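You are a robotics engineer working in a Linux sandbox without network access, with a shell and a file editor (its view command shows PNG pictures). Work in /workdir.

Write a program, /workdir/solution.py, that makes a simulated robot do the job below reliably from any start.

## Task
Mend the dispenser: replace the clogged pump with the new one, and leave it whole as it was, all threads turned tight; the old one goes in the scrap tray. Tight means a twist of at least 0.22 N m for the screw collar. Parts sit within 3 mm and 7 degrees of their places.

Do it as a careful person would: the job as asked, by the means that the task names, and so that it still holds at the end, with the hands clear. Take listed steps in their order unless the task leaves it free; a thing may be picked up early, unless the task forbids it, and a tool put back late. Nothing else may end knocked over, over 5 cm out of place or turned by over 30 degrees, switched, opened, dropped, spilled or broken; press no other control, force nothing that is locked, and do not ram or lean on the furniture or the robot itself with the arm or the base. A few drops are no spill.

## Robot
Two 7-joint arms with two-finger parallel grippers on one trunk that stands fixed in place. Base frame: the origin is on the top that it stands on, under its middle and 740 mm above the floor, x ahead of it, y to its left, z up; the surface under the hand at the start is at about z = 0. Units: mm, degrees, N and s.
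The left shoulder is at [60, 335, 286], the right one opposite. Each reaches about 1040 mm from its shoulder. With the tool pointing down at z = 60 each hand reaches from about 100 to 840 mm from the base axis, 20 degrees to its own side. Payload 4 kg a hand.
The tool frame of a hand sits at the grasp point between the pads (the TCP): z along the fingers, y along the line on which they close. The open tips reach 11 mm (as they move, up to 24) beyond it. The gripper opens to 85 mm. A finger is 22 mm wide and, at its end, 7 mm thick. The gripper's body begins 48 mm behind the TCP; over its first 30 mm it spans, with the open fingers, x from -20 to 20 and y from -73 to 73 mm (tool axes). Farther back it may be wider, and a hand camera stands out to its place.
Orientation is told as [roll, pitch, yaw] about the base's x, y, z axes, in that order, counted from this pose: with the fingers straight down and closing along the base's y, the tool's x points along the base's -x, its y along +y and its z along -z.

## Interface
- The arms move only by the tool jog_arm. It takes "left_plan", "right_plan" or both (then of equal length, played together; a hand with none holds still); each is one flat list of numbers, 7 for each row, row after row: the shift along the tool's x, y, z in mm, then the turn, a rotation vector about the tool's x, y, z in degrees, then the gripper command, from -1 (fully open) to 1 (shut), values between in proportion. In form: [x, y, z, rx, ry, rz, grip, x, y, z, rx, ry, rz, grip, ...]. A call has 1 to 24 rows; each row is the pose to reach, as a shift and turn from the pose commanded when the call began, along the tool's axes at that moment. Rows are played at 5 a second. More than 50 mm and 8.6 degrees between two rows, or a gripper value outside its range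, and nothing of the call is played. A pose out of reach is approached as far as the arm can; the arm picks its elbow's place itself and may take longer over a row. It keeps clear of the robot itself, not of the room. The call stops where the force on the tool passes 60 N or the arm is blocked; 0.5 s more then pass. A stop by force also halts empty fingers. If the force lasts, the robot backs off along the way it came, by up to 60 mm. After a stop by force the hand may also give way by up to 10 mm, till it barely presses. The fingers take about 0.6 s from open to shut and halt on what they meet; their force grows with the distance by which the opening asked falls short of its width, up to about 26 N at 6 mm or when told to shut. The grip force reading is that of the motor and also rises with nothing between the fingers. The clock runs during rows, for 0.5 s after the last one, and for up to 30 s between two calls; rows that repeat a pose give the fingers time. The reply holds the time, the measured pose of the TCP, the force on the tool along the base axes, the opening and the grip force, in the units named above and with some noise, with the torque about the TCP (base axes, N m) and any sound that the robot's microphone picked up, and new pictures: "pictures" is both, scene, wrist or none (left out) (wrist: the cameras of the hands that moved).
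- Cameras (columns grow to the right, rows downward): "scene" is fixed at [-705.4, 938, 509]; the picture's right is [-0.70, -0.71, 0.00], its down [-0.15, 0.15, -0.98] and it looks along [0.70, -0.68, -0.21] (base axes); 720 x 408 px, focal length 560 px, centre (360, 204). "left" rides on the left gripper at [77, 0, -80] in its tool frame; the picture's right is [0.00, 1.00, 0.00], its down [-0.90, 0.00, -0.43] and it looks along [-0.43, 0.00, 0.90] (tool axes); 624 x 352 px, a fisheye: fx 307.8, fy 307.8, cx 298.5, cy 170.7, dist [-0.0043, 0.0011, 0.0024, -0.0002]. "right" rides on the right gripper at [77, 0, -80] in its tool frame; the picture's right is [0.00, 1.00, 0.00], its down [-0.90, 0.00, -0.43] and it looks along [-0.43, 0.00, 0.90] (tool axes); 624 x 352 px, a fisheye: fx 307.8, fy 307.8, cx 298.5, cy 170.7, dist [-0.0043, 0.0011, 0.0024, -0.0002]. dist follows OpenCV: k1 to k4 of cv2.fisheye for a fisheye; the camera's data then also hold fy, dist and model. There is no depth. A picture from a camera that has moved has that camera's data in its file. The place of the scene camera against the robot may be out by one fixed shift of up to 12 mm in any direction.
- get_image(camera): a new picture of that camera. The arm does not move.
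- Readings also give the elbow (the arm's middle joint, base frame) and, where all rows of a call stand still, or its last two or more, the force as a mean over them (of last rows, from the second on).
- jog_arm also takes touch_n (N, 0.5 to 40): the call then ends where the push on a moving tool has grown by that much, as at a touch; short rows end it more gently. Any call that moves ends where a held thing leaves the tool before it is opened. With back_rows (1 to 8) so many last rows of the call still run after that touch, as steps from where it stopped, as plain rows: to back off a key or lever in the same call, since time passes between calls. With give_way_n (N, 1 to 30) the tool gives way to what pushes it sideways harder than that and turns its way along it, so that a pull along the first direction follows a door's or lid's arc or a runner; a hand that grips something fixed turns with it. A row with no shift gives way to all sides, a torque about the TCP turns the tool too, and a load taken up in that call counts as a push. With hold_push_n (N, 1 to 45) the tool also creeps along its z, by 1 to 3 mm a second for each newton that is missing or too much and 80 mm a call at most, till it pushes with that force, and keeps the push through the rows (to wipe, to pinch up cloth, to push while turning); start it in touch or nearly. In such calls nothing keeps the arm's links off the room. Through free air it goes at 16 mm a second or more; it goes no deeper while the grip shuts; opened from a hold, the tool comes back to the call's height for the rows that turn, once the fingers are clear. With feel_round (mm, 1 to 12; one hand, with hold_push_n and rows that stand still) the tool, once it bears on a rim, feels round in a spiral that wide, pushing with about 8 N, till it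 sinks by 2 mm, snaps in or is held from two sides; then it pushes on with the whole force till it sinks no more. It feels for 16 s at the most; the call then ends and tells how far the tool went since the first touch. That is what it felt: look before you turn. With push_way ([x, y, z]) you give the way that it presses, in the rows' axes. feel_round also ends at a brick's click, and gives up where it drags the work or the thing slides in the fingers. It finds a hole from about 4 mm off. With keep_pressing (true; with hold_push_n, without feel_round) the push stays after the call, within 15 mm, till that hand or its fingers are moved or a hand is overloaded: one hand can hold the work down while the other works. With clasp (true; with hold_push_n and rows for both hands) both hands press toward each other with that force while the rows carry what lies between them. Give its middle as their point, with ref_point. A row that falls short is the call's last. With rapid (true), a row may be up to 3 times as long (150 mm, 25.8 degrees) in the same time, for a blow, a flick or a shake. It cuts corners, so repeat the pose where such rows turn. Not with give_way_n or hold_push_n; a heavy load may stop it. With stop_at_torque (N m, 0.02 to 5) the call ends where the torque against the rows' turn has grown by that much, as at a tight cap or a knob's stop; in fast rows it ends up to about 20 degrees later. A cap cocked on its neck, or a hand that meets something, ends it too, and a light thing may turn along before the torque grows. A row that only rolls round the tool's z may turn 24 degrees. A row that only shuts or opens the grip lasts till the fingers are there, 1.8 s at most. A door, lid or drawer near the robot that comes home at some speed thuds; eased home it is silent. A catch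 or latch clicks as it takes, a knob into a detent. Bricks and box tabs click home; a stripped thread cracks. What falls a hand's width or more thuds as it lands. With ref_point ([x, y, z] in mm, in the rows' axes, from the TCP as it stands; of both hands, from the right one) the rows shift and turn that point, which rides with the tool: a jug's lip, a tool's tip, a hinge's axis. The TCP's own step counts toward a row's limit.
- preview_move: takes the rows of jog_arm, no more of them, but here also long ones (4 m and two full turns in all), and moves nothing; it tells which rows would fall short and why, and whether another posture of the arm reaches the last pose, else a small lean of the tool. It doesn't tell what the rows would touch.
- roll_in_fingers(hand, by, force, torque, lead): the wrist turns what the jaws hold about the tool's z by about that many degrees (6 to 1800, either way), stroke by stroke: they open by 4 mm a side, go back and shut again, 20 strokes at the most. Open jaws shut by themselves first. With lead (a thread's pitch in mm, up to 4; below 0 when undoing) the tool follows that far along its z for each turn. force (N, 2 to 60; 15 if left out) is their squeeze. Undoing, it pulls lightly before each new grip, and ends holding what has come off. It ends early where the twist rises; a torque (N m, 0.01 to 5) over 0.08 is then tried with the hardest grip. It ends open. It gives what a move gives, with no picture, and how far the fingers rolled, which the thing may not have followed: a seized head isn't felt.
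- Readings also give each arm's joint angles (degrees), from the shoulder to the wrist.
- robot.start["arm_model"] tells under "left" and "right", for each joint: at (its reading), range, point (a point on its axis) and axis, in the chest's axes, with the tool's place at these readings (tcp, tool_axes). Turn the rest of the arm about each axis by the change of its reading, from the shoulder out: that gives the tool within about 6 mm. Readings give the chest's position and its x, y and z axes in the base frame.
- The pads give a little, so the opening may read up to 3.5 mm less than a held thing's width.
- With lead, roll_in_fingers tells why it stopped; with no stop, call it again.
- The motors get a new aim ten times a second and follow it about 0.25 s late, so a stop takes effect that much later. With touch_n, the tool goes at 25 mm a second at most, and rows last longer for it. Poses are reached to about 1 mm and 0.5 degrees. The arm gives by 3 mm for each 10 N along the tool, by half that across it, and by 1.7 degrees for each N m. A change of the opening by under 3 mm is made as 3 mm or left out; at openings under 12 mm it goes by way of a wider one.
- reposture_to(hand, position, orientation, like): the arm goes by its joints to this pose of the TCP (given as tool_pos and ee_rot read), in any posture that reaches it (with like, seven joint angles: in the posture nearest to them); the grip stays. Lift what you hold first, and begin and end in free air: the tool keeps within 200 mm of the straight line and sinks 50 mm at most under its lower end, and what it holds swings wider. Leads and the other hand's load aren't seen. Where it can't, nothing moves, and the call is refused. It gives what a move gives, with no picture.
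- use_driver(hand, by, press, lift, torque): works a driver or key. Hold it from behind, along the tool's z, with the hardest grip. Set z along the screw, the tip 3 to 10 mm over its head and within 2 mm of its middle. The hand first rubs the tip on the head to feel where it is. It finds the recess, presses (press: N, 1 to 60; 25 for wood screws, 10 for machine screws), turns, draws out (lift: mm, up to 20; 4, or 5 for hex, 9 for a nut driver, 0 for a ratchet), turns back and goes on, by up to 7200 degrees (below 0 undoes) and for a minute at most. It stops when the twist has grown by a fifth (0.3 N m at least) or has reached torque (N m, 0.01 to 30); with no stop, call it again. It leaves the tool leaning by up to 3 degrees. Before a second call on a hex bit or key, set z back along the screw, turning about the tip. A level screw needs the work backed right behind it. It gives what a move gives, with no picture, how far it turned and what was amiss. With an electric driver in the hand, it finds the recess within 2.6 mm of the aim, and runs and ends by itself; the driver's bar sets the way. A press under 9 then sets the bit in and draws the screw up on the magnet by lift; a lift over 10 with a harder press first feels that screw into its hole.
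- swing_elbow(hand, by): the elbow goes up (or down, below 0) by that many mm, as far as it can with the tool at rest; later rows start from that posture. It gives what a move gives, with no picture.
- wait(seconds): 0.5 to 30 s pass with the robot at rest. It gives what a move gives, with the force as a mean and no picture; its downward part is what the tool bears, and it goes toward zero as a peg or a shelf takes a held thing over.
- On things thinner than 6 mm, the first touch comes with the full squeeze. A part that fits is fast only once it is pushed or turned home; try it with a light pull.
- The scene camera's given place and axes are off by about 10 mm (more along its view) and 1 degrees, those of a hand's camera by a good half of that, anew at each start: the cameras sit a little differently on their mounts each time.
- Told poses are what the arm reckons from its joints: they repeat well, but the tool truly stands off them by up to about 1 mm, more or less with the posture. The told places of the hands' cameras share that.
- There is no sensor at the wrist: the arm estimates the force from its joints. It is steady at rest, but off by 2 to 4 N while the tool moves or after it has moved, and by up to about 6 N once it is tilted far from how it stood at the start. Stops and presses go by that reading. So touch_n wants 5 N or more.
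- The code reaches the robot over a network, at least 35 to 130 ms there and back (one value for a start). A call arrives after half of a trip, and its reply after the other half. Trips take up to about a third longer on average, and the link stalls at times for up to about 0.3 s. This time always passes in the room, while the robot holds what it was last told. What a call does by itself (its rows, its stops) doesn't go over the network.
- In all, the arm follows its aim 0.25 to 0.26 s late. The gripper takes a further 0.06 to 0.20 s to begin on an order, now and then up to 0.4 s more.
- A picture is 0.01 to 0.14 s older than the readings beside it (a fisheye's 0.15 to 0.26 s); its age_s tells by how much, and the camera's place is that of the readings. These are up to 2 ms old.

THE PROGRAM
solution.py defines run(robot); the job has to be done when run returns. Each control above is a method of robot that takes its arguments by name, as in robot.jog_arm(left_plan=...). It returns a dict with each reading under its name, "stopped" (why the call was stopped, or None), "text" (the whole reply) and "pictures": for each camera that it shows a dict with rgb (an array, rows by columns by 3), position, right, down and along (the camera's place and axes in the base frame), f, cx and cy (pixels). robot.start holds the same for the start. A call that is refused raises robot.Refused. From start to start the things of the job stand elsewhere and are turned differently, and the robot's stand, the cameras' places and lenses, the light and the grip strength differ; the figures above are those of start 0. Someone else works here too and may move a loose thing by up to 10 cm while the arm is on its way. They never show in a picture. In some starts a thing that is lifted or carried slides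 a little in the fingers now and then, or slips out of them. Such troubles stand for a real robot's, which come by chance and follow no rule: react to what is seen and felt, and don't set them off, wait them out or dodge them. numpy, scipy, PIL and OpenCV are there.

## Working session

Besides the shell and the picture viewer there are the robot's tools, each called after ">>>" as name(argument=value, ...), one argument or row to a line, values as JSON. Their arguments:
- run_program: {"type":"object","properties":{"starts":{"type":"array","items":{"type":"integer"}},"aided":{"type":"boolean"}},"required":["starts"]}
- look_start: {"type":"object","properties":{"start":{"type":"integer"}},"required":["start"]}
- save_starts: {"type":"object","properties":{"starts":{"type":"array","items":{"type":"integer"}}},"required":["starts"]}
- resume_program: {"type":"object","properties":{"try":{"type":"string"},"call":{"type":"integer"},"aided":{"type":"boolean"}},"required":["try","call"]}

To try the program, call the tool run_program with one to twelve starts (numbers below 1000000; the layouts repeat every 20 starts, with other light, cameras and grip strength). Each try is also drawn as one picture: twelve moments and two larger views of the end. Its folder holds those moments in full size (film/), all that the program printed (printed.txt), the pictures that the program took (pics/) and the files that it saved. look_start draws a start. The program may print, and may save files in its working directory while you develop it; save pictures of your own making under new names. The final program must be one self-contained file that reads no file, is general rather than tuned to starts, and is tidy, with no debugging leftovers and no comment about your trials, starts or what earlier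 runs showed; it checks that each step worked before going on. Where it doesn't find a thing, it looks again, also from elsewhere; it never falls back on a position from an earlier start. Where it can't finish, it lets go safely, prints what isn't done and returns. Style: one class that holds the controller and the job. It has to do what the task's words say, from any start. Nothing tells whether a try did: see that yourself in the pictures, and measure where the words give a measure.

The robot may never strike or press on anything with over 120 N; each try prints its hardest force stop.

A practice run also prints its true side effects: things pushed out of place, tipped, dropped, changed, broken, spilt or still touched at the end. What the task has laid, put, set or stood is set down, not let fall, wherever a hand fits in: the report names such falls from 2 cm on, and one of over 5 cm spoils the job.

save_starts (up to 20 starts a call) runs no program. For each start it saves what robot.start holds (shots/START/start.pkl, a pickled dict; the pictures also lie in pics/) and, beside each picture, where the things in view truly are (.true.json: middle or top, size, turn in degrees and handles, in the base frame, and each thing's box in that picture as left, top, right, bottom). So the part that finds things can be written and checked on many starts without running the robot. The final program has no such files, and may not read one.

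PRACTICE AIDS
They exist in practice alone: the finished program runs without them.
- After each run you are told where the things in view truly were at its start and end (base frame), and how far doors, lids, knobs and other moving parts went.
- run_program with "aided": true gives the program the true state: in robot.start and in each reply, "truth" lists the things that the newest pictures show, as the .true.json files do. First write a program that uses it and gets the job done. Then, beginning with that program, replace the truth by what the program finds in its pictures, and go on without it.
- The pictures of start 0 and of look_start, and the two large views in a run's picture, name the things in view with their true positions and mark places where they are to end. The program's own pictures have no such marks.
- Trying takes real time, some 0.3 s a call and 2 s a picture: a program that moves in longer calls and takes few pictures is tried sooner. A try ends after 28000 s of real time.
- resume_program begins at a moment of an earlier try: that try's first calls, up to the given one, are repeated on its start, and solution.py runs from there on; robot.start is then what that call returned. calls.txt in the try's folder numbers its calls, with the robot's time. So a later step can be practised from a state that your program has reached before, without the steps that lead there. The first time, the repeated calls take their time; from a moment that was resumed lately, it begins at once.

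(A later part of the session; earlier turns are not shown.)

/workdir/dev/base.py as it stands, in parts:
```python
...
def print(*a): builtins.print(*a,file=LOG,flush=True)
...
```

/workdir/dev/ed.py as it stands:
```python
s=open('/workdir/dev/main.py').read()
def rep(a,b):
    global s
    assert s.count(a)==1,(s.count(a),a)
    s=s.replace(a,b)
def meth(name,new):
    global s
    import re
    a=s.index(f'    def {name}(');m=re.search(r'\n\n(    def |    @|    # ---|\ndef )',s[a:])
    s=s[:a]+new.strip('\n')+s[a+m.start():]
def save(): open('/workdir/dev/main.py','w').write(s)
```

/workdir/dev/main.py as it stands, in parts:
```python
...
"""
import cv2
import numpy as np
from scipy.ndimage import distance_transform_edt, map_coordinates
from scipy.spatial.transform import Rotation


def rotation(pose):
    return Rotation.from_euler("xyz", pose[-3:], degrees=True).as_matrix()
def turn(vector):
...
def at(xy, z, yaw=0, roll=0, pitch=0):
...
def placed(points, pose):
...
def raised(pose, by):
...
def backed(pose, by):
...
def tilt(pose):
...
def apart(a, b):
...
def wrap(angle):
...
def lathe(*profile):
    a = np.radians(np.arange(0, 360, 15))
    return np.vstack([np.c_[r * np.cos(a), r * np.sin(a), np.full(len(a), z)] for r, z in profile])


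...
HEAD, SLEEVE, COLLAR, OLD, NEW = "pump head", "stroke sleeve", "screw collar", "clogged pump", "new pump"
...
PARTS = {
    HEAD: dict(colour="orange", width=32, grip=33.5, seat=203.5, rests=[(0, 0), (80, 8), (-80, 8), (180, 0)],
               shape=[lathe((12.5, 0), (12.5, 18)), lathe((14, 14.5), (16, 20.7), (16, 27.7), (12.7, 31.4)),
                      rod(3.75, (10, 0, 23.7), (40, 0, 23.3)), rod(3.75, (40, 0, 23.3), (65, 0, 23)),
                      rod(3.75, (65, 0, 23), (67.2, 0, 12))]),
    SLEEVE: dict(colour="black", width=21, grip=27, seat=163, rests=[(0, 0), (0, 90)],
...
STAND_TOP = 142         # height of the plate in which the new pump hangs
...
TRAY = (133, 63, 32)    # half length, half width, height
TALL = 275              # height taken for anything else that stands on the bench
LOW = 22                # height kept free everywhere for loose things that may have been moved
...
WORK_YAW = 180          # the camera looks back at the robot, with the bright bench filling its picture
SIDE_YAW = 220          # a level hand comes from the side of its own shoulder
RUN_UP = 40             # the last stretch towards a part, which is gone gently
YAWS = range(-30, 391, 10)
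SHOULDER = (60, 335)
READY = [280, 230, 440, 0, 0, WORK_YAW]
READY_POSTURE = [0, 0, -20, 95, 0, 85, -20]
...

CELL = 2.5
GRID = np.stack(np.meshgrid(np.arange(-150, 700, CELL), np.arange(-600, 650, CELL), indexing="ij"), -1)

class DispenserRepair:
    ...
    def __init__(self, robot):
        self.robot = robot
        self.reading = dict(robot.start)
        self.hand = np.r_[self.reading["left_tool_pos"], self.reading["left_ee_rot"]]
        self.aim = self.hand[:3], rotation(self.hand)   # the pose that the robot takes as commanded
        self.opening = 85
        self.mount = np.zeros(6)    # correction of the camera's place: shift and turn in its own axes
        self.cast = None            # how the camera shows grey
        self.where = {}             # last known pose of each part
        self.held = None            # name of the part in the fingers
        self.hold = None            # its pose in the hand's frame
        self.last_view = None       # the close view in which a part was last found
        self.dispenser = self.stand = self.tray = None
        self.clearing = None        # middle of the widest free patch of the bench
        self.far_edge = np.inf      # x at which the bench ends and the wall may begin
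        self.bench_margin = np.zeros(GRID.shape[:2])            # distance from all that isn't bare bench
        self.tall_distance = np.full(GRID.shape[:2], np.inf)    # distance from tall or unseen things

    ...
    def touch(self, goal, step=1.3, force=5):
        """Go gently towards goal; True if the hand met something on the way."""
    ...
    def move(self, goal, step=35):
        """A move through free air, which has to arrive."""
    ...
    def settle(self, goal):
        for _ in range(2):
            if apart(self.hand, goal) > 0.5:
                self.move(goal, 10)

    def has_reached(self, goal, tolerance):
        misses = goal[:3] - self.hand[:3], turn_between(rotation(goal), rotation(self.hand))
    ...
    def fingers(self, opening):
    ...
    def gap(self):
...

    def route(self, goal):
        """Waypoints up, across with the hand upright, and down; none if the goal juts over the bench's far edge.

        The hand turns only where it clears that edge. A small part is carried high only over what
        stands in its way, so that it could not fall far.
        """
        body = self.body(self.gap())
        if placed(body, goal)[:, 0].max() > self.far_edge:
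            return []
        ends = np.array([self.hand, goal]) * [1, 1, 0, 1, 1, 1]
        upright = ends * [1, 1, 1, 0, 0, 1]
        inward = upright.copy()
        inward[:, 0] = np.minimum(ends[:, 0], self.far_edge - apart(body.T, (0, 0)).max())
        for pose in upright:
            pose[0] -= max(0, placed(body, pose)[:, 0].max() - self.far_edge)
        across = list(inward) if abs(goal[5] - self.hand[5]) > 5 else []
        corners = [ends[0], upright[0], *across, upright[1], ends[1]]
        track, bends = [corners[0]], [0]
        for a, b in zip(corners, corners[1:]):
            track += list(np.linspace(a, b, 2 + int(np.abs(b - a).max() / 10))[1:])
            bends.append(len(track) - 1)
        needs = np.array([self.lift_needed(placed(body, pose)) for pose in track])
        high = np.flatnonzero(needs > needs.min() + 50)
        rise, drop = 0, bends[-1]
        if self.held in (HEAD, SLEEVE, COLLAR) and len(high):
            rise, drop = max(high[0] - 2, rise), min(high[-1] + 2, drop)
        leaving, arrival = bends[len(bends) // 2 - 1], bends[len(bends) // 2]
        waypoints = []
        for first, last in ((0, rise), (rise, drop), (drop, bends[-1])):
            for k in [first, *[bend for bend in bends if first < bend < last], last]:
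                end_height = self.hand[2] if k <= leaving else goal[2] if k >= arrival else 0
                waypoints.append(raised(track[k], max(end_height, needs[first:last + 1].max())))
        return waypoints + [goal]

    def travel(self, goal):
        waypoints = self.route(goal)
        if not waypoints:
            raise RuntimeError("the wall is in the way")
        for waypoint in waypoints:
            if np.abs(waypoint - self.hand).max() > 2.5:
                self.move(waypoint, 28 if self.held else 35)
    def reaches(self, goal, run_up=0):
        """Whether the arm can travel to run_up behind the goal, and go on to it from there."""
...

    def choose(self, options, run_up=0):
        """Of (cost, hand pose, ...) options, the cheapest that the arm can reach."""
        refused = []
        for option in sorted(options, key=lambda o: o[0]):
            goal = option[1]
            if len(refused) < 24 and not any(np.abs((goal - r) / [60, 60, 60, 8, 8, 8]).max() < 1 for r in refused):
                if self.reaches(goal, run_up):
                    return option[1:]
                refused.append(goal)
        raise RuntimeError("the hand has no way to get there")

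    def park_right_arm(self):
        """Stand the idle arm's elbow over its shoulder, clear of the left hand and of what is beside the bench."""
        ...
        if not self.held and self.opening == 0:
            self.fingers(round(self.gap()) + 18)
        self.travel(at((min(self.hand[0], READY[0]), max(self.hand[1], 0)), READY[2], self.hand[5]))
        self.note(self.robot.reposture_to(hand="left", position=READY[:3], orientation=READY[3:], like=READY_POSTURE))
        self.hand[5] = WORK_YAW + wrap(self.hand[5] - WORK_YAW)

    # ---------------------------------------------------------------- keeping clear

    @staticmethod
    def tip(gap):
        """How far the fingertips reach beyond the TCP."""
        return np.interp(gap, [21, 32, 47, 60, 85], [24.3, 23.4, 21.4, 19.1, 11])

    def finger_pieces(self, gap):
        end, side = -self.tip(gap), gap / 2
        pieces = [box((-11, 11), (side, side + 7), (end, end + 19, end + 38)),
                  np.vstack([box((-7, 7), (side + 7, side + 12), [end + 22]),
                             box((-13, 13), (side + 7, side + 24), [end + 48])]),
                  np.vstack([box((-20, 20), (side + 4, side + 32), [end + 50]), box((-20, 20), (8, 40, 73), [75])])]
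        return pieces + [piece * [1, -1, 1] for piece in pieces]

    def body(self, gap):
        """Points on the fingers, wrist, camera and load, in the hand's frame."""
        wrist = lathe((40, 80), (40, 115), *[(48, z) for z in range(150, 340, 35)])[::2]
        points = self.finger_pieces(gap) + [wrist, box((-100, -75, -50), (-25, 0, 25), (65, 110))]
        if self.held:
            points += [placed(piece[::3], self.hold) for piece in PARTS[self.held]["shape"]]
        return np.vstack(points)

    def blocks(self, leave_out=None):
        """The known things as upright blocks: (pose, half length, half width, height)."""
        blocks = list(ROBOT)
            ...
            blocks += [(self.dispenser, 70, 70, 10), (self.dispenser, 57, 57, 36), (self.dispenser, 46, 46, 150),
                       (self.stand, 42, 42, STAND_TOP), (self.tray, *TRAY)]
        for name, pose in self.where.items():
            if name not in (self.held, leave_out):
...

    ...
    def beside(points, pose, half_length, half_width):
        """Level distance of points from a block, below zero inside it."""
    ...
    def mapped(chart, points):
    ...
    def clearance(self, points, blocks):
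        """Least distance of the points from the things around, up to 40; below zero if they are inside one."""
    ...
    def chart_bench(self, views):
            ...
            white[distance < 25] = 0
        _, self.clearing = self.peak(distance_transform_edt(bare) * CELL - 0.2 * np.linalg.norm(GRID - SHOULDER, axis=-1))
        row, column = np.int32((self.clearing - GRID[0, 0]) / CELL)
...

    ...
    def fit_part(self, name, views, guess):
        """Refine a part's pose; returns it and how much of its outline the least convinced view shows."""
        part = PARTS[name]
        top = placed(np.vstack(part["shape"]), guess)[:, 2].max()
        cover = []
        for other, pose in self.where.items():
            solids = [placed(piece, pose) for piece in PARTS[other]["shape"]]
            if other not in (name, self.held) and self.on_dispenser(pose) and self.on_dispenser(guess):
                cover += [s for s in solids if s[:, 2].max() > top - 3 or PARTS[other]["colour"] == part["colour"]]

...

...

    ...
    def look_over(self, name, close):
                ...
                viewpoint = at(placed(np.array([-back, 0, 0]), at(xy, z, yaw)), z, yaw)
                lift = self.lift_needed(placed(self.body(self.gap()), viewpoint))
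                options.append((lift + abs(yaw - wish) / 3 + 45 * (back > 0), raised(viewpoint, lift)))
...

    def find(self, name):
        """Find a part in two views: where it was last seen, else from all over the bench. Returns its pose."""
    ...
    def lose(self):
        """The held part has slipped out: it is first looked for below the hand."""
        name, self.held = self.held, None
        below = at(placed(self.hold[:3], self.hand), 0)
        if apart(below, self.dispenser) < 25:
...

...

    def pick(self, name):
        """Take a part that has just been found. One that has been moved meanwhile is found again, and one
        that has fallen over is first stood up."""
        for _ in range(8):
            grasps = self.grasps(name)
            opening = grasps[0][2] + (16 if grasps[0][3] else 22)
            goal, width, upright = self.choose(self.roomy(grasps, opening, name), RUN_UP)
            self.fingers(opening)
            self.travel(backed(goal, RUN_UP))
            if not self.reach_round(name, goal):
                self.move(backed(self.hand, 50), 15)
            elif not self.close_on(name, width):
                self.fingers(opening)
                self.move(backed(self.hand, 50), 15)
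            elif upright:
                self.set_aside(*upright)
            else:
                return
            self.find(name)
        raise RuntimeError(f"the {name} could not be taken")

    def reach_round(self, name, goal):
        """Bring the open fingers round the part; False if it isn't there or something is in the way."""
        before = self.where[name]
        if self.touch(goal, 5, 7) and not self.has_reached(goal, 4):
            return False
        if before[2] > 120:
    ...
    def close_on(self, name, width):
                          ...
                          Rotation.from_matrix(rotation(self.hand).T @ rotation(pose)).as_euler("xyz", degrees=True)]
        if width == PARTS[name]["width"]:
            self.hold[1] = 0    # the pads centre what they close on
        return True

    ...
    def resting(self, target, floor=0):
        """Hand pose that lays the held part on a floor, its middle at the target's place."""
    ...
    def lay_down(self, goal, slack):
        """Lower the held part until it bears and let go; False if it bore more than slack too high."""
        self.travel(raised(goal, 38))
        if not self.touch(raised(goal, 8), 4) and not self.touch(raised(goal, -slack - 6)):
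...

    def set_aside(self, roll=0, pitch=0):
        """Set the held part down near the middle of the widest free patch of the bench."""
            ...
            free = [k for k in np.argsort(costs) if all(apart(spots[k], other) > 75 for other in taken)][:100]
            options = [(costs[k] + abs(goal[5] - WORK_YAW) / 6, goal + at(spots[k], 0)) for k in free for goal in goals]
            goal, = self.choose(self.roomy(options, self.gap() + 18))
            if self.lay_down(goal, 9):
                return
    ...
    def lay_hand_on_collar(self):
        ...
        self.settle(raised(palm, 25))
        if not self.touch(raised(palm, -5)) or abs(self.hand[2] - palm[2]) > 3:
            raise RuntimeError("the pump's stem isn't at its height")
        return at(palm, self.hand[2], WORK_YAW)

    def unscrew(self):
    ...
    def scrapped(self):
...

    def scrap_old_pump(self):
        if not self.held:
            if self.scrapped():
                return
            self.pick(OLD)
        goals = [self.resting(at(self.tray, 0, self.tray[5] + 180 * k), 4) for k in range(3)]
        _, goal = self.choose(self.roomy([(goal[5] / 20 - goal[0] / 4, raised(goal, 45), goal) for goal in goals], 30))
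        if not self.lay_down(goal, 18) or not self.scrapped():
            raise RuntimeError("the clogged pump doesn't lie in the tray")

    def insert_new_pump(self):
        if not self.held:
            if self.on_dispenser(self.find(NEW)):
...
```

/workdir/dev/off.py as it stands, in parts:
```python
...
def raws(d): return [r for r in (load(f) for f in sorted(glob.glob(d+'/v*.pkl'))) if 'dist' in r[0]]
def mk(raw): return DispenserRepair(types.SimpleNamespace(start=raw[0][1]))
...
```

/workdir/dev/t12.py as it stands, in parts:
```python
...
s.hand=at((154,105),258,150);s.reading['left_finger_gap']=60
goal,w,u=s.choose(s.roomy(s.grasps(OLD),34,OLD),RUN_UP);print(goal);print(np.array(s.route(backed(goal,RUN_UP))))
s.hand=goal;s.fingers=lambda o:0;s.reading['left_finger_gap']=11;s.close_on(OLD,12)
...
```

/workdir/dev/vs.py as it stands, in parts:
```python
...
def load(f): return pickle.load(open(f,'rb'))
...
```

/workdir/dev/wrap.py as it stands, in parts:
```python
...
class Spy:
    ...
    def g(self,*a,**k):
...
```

View /tmp/s.png

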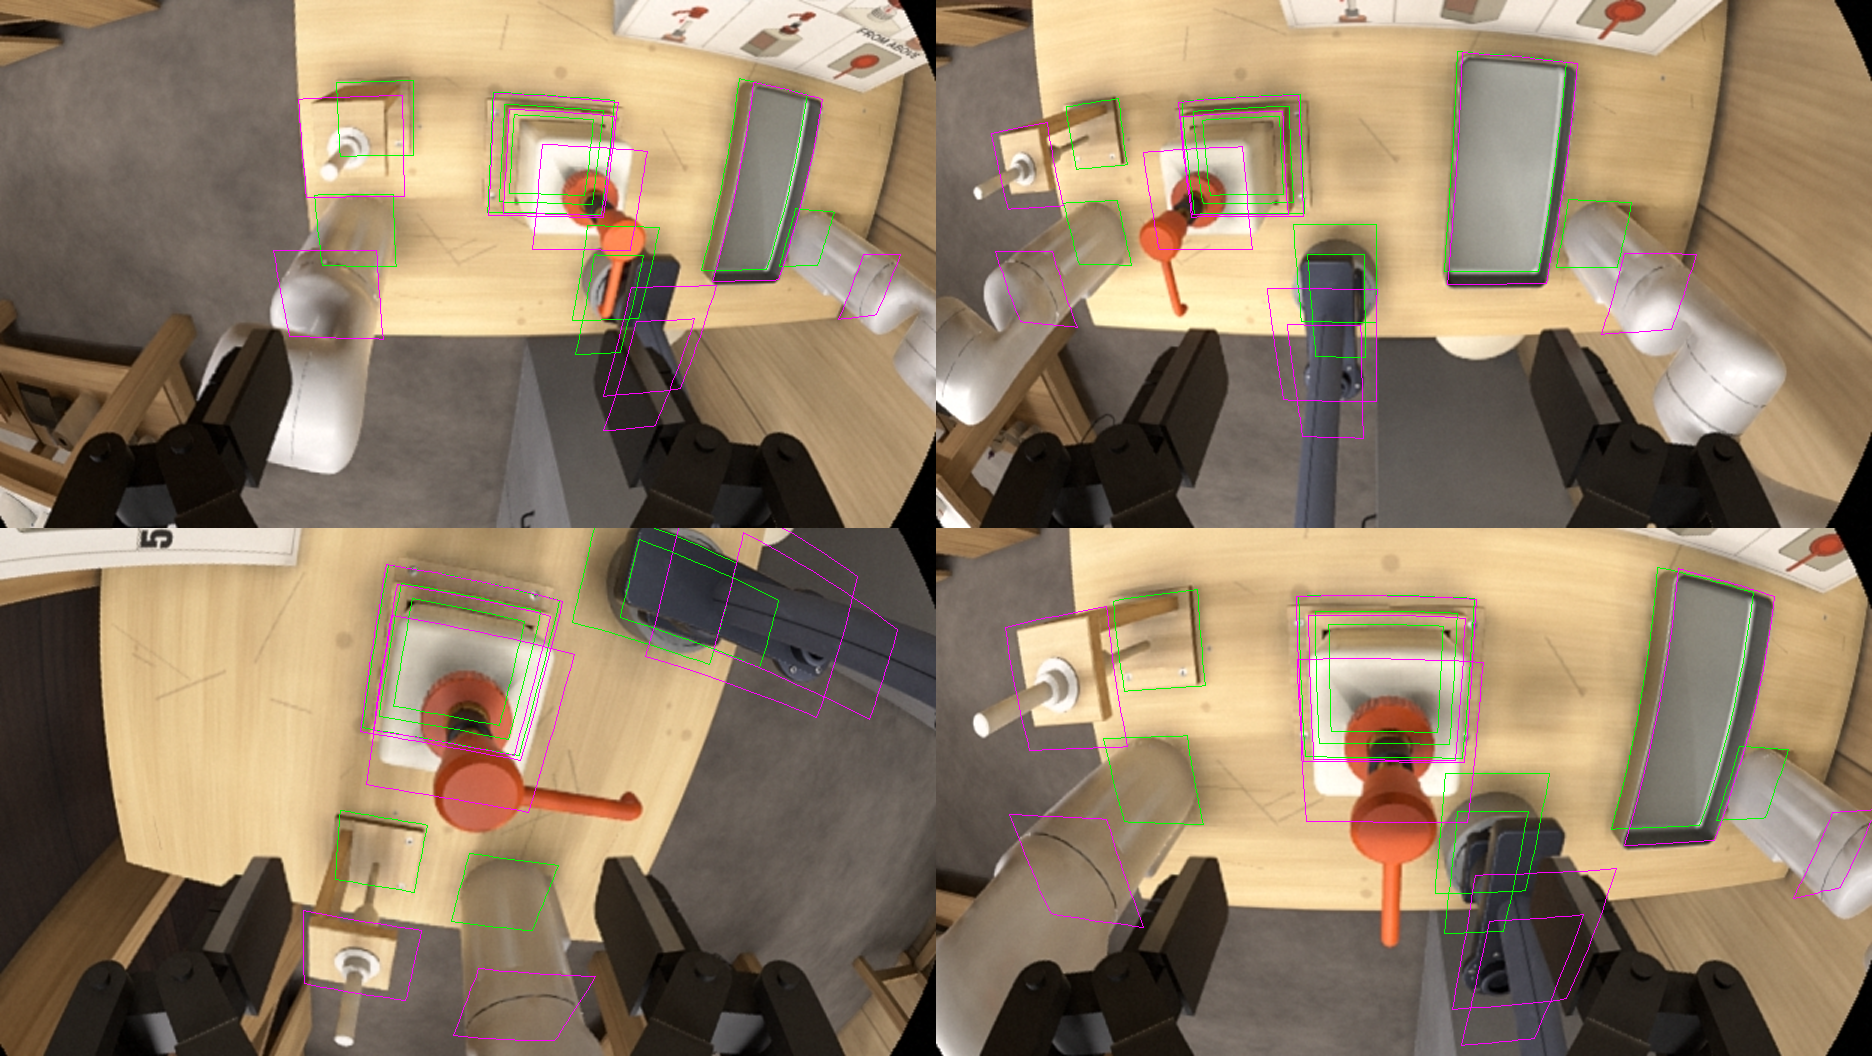

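```bash
cd /workdir && cp dev/main.py dev/main_v20.py && cat > /tmp/e.py <<'EOF'
exec(open('/workdir/dev/ed.py').read())
meth('route','''
    def route(self, goal):
        """Waypoints up, across and down; none if the hand would jut over the bench's far edge at the goal.

        The hand crosses upright and turns where it clears that edge or, if that keeps it lower, over the clearing.
        """
        body = self.body(self.gap())
        if placed(body, goal)[:, 0].max() > self.far_edge:
            return []
        ends = np.array([self.hand, goal]) * [1, 1, 0, 1, 1, 1]
        upright = ends * [1, 1, 1, 0, 0, 1]
        inward = upright.copy()
        inward[:, 0] = np.minimum(ends[:, 0], self.far_edge - apart(body.T, (0, 0)).max())
        for pose in upright:
            pose[0] -= max(0, placed(body, pose)[:, 0].max() - self.far_edge)
        across = inward if abs(goal[5] - self.hand[5]) > 5 else []
        waypoints = self.lifted([ends[0], upright[0], *across, upright[1], ends[1]], body, goal)
        if self.held:
            roundabout = self.lifted([ends[0], *[np.r_[self.clearing, end[2:]] for end in ends], ends[1]], body, goal)
            if np.max(roundabout, 0)[2] < np.max(waypoints, 0)[2] - 30:
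                return roundabout
        return waypoints

    def lifted(self, corners, body, goal):
        """Give a ground track its heights. A small part is carried high only over what stands in its way."""
        track, bends = [corners[0]], [0]
        for a, b in zip(corners, corners[1:]):
            track += list(np.linspace(a, b, 2 + int(np.abs(b - a).max() / 10))[1:])
            bends.append(len(track) - 1)
        needs = np.array([self.lift_needed(body, pose) for pose in track])
        high = np.flatnonzero(needs > needs.min() + 50)
        rise, drop = 0, bends[-1]
        if self.held in (HEAD, SLEEVE, COLLAR) and len(high):
            rise, drop = max(high[0] - 2, rise), min(high[-1] + 2, drop)
        leaving, arrival = bends[len(bends) // 2 - 1], bends[len(bends) // 2]
        waypoints = []
        for first, last in ((0, rise), (rise, drop), (drop, bends[-1])):
            for k in [first, *[bend for bend in bends if first < bend < last], last]:
                end_height = self.hand[2] if k <= leaving else goal[2] if k >= arrival else 0
                waypoints.append(raised(track[k], max(end_height, needs[first:last + 1].max())))
        return waypoints + [goal]
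''')
meth('choose','''
    def choose(self, options, run_up=0):
        """Of (cost, hand pose, ...) options, the cheapest that the arm can reach."""
        refused = []
        for _, goal, *rest in sorted(options, key=lambda option: option[0]):
            alike = any(np.abs((goal - other) / [60, 60, 60, 8, 8, 8]).max() < 1 for other in refused)
            if len(refused) < 40 and not alike and not self.unfolding(goal):
                if self.reaches(goal, run_up):
                    return goal, *rest
                refused.append(goal)
        raise RuntimeError("the hand has no way to get there")
''')
meth('lift_needed','''
    @staticmethod
    def unfolding(pose):
        """How far the hand has to rise from a pose for which the arm can't fold tightly enough."""
        wrist = backed(pose, HAND_LENGTH)
        square = TIGHTEST_FOLD ** 2 - apart(wrist, SHOULDER) ** 2
        return max(0, SHOULDER[2] + np.sqrt(square) - wrist[2]) if square > 0 else 0

    def lift_needed(self, body, pose, margin=14):
        """How far the hand has to rise from a pose to clear the bench and all that stands on it."""
        points = placed(body, pose)
        floor = np.where(self.mapped(self.tall_distance, points) < margin / 2, TALL, LOW)
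        for *block, height in self.blocks():
            floor = np.maximum(floor, height * (self.beside(points, *block) < margin))
        return max(self.unfolding(pose), (floor + margin - points[:, 2]).max())
''')
meth('roomy','''
    def roomy(self, options, leave_out=None):
        """Those (cost, hand pose, opening, ...) options in which the hand fits, costing more the tighter they are."""
        bodies, blocks = {gap: self.body(gap) for gap in {option[2] for option in options}}, self.blocks(leave_out)
        rooms = [self.clearance(placed(bodies[gap], pose), blocks) for _, pose, gap, *_ in options]
        return [(cost + (40 - room) ** 2 / 12 + 15 * max(0, 3 - room), *rest)
                for (cost, *rest), room in zip(options, rooms) if room > -6]
''')
rep('SHOULDER = (60, 335)\n','''SHOULDER = (60, 335, 286)
HAND_LENGTH = 317       # from the TCP to the middle of the wrist
TIGHTEST_FOLD = 255     # least distance from there to the shoulder
''')
rep('np.linalg.norm(GRID - SHOULDER, axis=-1)','np.linalg.norm(GRID - SHOULDER[:2], axis=-1)')
rep('self.lift_needed(placed(self.body(self.gap()), viewpoint))','self.lift_needed(self.body(self.gap()), viewpoint) + 0.1')
rep('''(self.stand, 42, 42, STAND_TOP), (self.tray, *TRAY)]
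''','''(self.stand, 42, 42, STAND_TOP), (self.tray, *TRAY[:2], TRAY_FLOOR)]
            for side in np.array([(1, 0), (-1, 0), (0, 1), (0, -1)]):
                middle = placed(np.r_[side * np.subtract(TRAY[:2], 3), 0], self.tray)
                blocks.append((at(middle, 0, self.tray[5]), *np.where(side, 3, TRAY[:2]), TRAY[2]))
''')
rep('''TALL = 275 ''','''TRAY_FLOOR = 4
TALL = 275 ''')
rep('''        part = PARTS[name]
        top = placed(np.vstack(part["shape"]), guess)[:, 2].max()
''','''        part = PARTS[name]
        if not 20 < tilt(guess) < 160:
            nose = rotation(guess)[:, 0]
            guess = at(guess, guess[2], np.degrees(np.arctan2(nose[1], nose[0])), 180 * (tilt(guess) > 90))
        top = placed(np.vstack(part["shape"]), guess)[:, 2].max()
''')
meth('grasps','''
    def pinch(self, centre, depth, width, yaw, roll=0, pitch=0):
        """Hand pose whose fingertips reach that deep beyond a point, as far as the bench lets them."""
        goal = backed(at(centre, centre[2], yaw, roll, pitch), self.tip(width) - depth)
        tips = np.vstack(self.finger_pieces(width) + self.finger_pieces(width + 16))
        return raised(goal, max(0, 1.5 - placed(tips, goal)[:, 2].min()))

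    def grasps(self, name):
        """Ways to take the part for its use or, if it has fallen over, to stand it up."""
        pose, part = self.where[name], PARTS[name]
        width = part["width"]
        axis = rotation(pose)[:, 2]
        heading = np.degrees(np.arctan2(axis[1], axis[0]))

        def pinch(point, *how):
            return self.pinch(placed(np.array(point), pose), *how)

        def every_half_turn(yaw):
            return [(yaw + 180 * k, (-1) ** k) for k in range(-2, 4) if YAWS[0] <= yaw + 180 * k <= YAWS[-1]]

        if tilt(pose) < 20 and name == OLD:
            return [Grasp(abs(yaw - SIDE_YAW) / 2, pinch((0, 0, 46), 10, width, yaw, 0, -85), width + 22, width)
                    for yaw in YAWS]
        if tilt(pose) < 20:
            yaws = [(yaw, abs(yaw - WORK_YAW) / 8) for yaw in YAWS]
            if name == HEAD:
                yaws = [(yaw + skew, abs(skew) / 2 + 20 * (1 - way)) for yaw, way in every_half_turn(pose[5])
                        for skew in (0, -15, 15, -30, 30)]
            return [Grasp(cost, at(pose, pose[2] + part["grip"], yaw), width + 22, width) for yaw, cost in yaws]
        if name in (OLD, NEW):
            return [Grasp(15 * (1 - way), pinch((0, 0, 40), 10, width, yaw), width + 22, width)
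                    for yaw, way in every_half_turn(heading)]
        if name == HEAD:
            senses = (-1, 1) if tilt(pose) > 160 else (-np.sign(wrap(pose[3])),)
            return [Grasp(12 - lean, pinch((33, 0, 23.3), 5, 7.5, yaw, -lean * sense * way), 24, 7.5, (55 * sense * way, 0))
                    for yaw, way in every_half_turn(pose[5]) for sense in senses for lean in (0, 12)]
        yaws = YAWS if tilt(pose) > 160 else [yaw for yaw, way in every_half_turn(heading) if way < 0 or name == SLEEVE]
        return [Grasp(2 * (26 - lean), pinch((0, 0, 9.5), 5, width, yaw, 0, -lean), width + 16, width, (0, 62))
                for yaw in yaws for lean in (8, 26)]

    def corner_grasps(self, name):
        """Any pinch that would fetch the part out of a corner, to be set down in the open as it lay."""
        pieces = [placed(piece, self.where[name]) for piece in PARTS[name]["shape"]]
        skin = np.vstack([np.linspace(piece[:-RING], piece[RING:], 8).reshape(-1, 3) for piece in pieces])
        grasps = []
        for centre in [piece.mean(0) for piece in pieces]:
            spans = {}
            for yaw in YAWS[1::2]:
                points = (skin - centre) @ turn([0, 0, yaw])
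                spans[yaw] = round(2 * np.abs(points[np.abs(points[:, 0]) < 14, 1]).max())
            width = min(spans.values())
            for (yaw, span), lean in product(spans.items(), (-30, 0, 30, 60)):
                if span < width + 12:
                    goal = self.pinch(centre, 6, span, yaw, 0, lean)
                    cost = 110 + 2 * (span - width) + abs(lean) / 4 + apart(centre, self.where[name]) / 2
                    grasps += [Grasp(cost + 5 * abs(shift), goal + at(turn([0, 0, yaw])[:, 0] * shift, 0), span + 10,
                                     width, (0, lean)) for shift in (0, -6, 6)]
        return grasps
''')
meth('pick','''
    def pick(self, name):
        """Take a part that has just been found. One that has been moved meanwhile is found again, and one
        that has fallen is first fetched into the open and stood up."""
        for _ in range(8):
            grasps = self.grasps(name) + (self.corner_grasps(name) if self.where[name][2] < 120 else [])
            options = [(cost + abs(goal[5] - WORK_YAW) / 8 + 80 * self.misses(goal), goal, *rest)
                       for cost, goal, *rest in grasps]
            goal, opening, width, set_down = self.choose(self.roomy(options, name), RUN_UP)
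            self.fingers(opening)
            self.travel(backed(goal, RUN_UP))
            if not (self.reach_round(name, goal) and self.close_on(name, width)):
                self.missed.append(goal)
                self.fingers(opening)
                self.move(backed(self.hand, RUN_UP), 15)
            elif set_down:
                self.set_aside(*set_down)
            else:
                self.hold[1] = 0    # the pads centre what they close on
                return
            self.find(name)
        raise RuntimeError(f"the {name} could not be taken")

    def misses(self, goal):
        return sum(np.abs((goal - other) / [12, 12, 12, 8, 8, 25]).max() < 1 for other in self.missed)
''')
rep('''        if width == PARTS[name]["width"]:
            self.hold[1] = 0    # the pads centre what they close on
''','')
rep('''        self.last_view = None ''','''        self.missed = []            # hand poses at which a grasp came to nothing
        self.fallen = None          # name of the part that slipped out last
        self.last_view = None ''')
rep('''        name, self.held = self.held, None
        below''','''        name = self.fallen = self.held
        self.held = None
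        below''')
rep('''            options = [(costs[k] + abs(goal[5] - WORK_YAW) / 6, goal + at(spots[k], 0)) for k in free for goal in goals]
            goal, = self.choose(self.roomy(options, self.gap() + 18))
''','''            options = [(costs[k] + abs(goal[5] - WORK_YAW) / 6, goal + at(spots[k], 0), self.gap() + 18)
                       for k in free for goal in goals]
            goal, _ = self.choose(self.roomy(options))
''')
meth('scrap_old_pump','''
    def scrap_old_pump(self):
        if not self.held:
            fallen, self.fallen = self.fallen, None
            if self.scrapped() and fallen != OLD:
                return
            self.pick(OLD)
        goals = [self.resting(at(self.tray, 0, self.tray[5] + 180 * k), TRAY_FLOOR) for k in range(3)]
        goal, _ = self.choose(self.roomy([(goal[5] / 20 - goal[0] / 4, goal, 30) for goal in goals]), RUN_UP)
        if not self.lay_down(goal, 18) or not self.scrapped():
            raise RuntimeError("the clogged pump doesn't lie in the tray")
''')
rep('self.travel(raised(goal, 38))','self.travel(raised(goal, RUN_UP))')
rep('''        if not self.touch(raised(palm, -5)) or abs(self.hand[2] - palm[2]) > 3:
            raise RuntimeError("the pump's stem isn't at its height")
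        return at(palm, self.hand[2], WORK_YAW)
''','''        for _ in range(2):
            if self.touch(raised(palm, -5)) and abs(self.hand[2] - palm[2]) < 3:
                return at(palm, self.hand[2], WORK_YAW)
        raise RuntimeError("the pump's stem isn't at its height")
''')
rep('''import cv2
''','''from collections import namedtuple
from itertools import product

import cv2
''')
rep('''from scipy.spatial.transform import Rotation
''','''from scipy.spatial.transform import Rotation

RING = 24               # points on each circle of a shape
''')
rep('np.radians(np.arange(0, 360, 15))','np.linspace(0, 2 * np.pi, RING, endpoint=False)')
rep('np.full(len(a), z)','np.full(RING, z)')
rep('''
CELL = 2.5''','''
# set_down: roll and pitch of the hand for setting the part down again, if this grip won't do for the job.
Grasp = namedtuple("Grasp", "cost hand opening width set_down", defaults=[None])

CELL = 2.5''')
save()
EOF
python3 /tmp/e.py; cat > dev/t13.py <<'EOF'
exec(open('dev/off.py').read())
d='runs/020_start36'
raw=raws(d);s=mk(raw);vars(s).update(load(sorted(glob.glob(d+'/state???.pkl'))[-3]));print({k:v[:3].round().tolist() for k,v in s.where.items()})
s.robot.preview_move=lambda **k:dict(text='every row is in reach')
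W=dict(s.where)
def short(R): R=np.int32(np.round(R));return [r.tolist() for r,q in zip(R,np.r_[[R[0]*0],R]) if np.abs(r-q).max()>2]
for name,pose in [(HEAD,[235,231,31,180,0,204]),(SLEEVE,[167,194,0,0,0,0]),(HEAD,[435,88,12,80,8,122]),(HEAD,[473,100,0,0,0,115]),(SLEEVE,[199.7,-114.5,11.5,0,88,44]),(SLEEVE,[424,75,0,0,0,0]),(OLD,[200,-178,20,0,84,37]),(COLLAR,[150,-10,23.5,0,90,30]),(NEW,[240,200,17,0,84,100]),(SLEEVE,[85,-10,10.5,0,90,90])]:
    s.where=dict(W);s.held=None;s.where[name]=np.array(pose,float);t=time.time()
    s.hand=np.array(READY,float);s.reading['left_finger_gap']=60
    G=s.grasps(name)+s.corner_grasps(name)
    O=s.roomy([(c+abs(g[5]-180)/8,g,*r) for c,g,*r in G],name)
    try: goal,op,w,u=s.choose(O,RUN_UP)
    except RuntimeError as e: print(name,pose,e);continue
    print(name,pose,len(G),len(O),'t',round(time.time()-t,1),goal.round(),op,w,u,'room',round(s.clearance(placed(s.body(op),goal),s.blocks(name))))
    if u:
        s.hand=goal;s.fingers=lambda o:0;s.reading['left_finger_gap']=w;s.close_on(name,w)
        s.lay_down=lambda g,sl:print('     ',*short(s.route(raised(g,40)))) or True
        s.set_aside(*u)
EOF
python3 dev/t13.py; sed -i 's/goal,w,u=s.choose(s.roomy(s.grasps(OLD),34,OLD),RUN_UP)/goal,*_=s.choose(s.roomy(s.grasps(OLD),OLD),RUN_UP)/' dev/t12.py; python3 dev/t12.py runs/019_start31 | uniq | sed -n '1p;$p'; grep -h ' right ' runs/020_*/log.txt | sed 's/.*\] \[//' | tr '\n' ' '
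```

```text
{'pump head': [345.0, 166.0, 1.0], 'stroke sleeve': [389.0, 240.0, 0.0], 'screw collar': [155.0, 105.0, 137.0], 'clogged pump': [167.0, -197.0, 23.0], 'new pump': [155.0, 105.0, 150.0]}
pump head [235, 231, 31, 180, 0, 204] 516 42 t 0.5 [249. 226.  36.   0. -30. 160.] 47 32 (0, -30) room 3
      [249, 226, 171, 0, -30, 160] [249, 226, 179, 0, -30, 160] [249, 226, 179, 0, 0, 160] [285, 209, 179, 0, 0, 193] [285, 209, 94, 0, 0, 193] [350, 179, 94, 0, 0, 250] [350, 179, 94, 0, -30, 250] [350, 179, 77, 0, -30, 250]
stroke sleeve [167, 194, 0, 0, 0, 0] the hand has no way to get there
pump head [435, 88, 12, 80, 8, 122] 484 127 t 0.4 [410. 161.  28.   0.  30. 120.] 29 16 (0, 30) room 36
      [410, 161, 64, 0, 30, 120] [410, 161, 99, 0, 30, 120] [410, 161, 99, 0, 0, 120] [404, 161, 99, 0, 0, 120] [340, 295, 99, 0, 0, 70] [340, 295, 99, 0, 30, 70] [340, 295, 68, 0, 30, 70]
pump head [473, 100, 0, 0, 0, 115] 466 73 t 0.3 [444. 153.  39.   0. -30. 320.] 31 10 (0, -30) room 24
      [444, 153, 75, 0, -30, 320] [444, 153, 104, 0, -30, 320] [444, 153, 104, 0, 0, 320] [404, 153, 104, 0, 0, 320] [370, 196, 104, 0, 0, 250] [370, 196, 104, 0, -30, 250] [370, 196, 79, 0, -30, 250]
stroke sleeve [199.7, -114.5, 11.5, 0, 88, 44] 256 133 t 0.3 [ 207. -108.   30.    0.    0.  100.] 38 22 (0, 0) room 9
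      [207, -108, 71, 0, 0, 100] [212, -98, 71, 0, 0, 105] [212, -98, 314, 0, 0, 105] [338, 141, 314, 0, 0, 221] [338, 141, 75, 0, 0, 221] [390, 240, 75, 0, 0, 270] [390, 240, 69, 0, 0, 270]
stroke sleeve [424, 75, 0, 0, 0, 0] 295 15 t 0.2 [422.  84.  28.   0. -30. 280.] 31 21 (0, -30) room 11
      [422, 84, 64, 0, -30, 280] [422, 84, 75, 0, -30, 280] [365, 202, 75, 0, -30, 280] [365, 202, 75, 0, -30, 270] [390, 249, 75, 0, -30, 270] [390, 249, 68, 0, -30, 270]
clogged pump [200, -178, 20, 0, 84, 37] 518 177 t 0.5 [ 201. -177.   37.    0.    0.  240.] 44 33 (0, 0) room 11
      [201, -177, 80, 0, 0, 240] [201, -177, 305, 0, 0, 240] [341, 326, 305, 0, 0, 270] [341, 326, 74, 0, 0, 270]
screw collar [150, -10, 23.5, 0, 90, 30] 74 25 t 0.1 [160.  -4.  42.   0.   0. 120.] 33 23 (0, 0) room 15
      [160, -4, 78, 0, 0, 120] [160, -4, 224, 0, 0, 120] [258, 160, 224, 0, 0, 158] [258, 160, 89, 0, 0, 158] [315, 257, 89, 0, 0, 180] [315, 257, 82, 0, 0, 180]
new pump [240, 200, 17, 0, 84, 100] 386 42 t 0.3 [234. 233.  37.   0. -30. 100.] 22 12 (0, -30) room 6
      [234, 233, 175, 0, -30, 100] [234, 233, 192, 0, -30, 100] [234, 233, 192, 0, 0, 100] [321, 269, 192, 0, 0, 230] [321, 269, 192, 0, -30, 230] [321, 269, 77, 0, -30, 230]
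stroke sleeve [85, -10, 10.5, 0, 90, 90] 256 2 t 0.2 [ 99.  -5.  28.   0. -30. 160.] 36 20 (0, -30) room 1
      [99, -5, 189, 0, -30, 160] [99, -5, 270, 0, -30, 160] [99, -5, 270, 0, 0, 160] [253, 164, 270, 0, 0, 219] [253, 164, 81, 0, 0, 219] [335, 254, 81, 0, 0, 250] [335, 254, 81, 0, -30, 250] [335, 254, 68, 0, -30, 250]
[166.4 113.  196.2   0.  -85.  210. ]
 [ 209.7 -197.5   77.2    0.     0.     0. ]]
61.0, -374.9, 704.0] 68.1, -268.0, 701.9] 62.0, -299.1, 705.9] 60.1, -360.9, 706.0] 65.1, -276.1, 703.0] 66.1, -272.9, 703.0] 62.1, -375.0, 703.8] 62.0, -296.9, 705.8] 66.1, -273.0, 703.0] 66.8, -271.0, 703.0] <sys>:0: UserWarning: Gimbal lock detected. Setting third angle to zero since it is not possible to uniquely determine all angles.
```

```bash
cd /workdir && cat > /tmp/a.py <<'EOF'
import pickle,glob,numpy as np
from scipy.spatial.transform import Rotation as R
r=pickle.load(open('shots/0/start.pkl','rb'));m=r['arm_model']['right'];print(type(m),list(m)[:4] if isinstance(m,dict) else m[0])
def fk(m,q):
    J=m['joints'];P=np.array([j['point'] for j in J]+[m['tcp']],float);A=np.array([j['axis'] for j in J],float)
    for i,j in enumerate(J):
        M=R.from_rotvec(A[i]*(q[i]-j['at']),degrees=True).as_matrix();P[i+1:]=(P[i+1:]-P[i])@M.T+P[i];A[i+1:]=A[i+1:]@M.T
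    return P+[0,0,286]
S=set()
for f in sorted(glob.glob('shots/*/start.pkl')):
    r=pickle.load(open(f,'rb'));m=r['arm_model']['right'];q=np.array(r['right_joint angles'])
    T=np.array([fk(m,x) for x in np.linspace(q,[0,0,0,90,0,90,120*np.sign(q[6])],20)])
    S.add(str([np.int32(np.round(x/10)*10).tolist() for x in (T[:,3].min(0),T[:,3].max(0),T[:,7].min(0),T[:,7].max(0))]))
print(*S,sep='\n')
EOF
python3 /tmp/a.py
```

```text
<class 'dict'> ['at', 'range', 'point', 'axis']Traceback (most recent call last):
  File "/tmp/a.py", line 12, in <module>
    T=np.array([fk(m,x) for x in np.linspace(q,[0,0,0,90,0,90,120*np.sign(q[6])],20)])
                ~~^^^^^
  File "/tmp/a.py", line 5, in fk
    J=m['joints'];P=np.array([j['point'] for j in J]+[m['tcp']],float);A=np.array([j['axis'] for j in J],float)
      ~^^^^^^^^^^
KeyError: 'joints'
```

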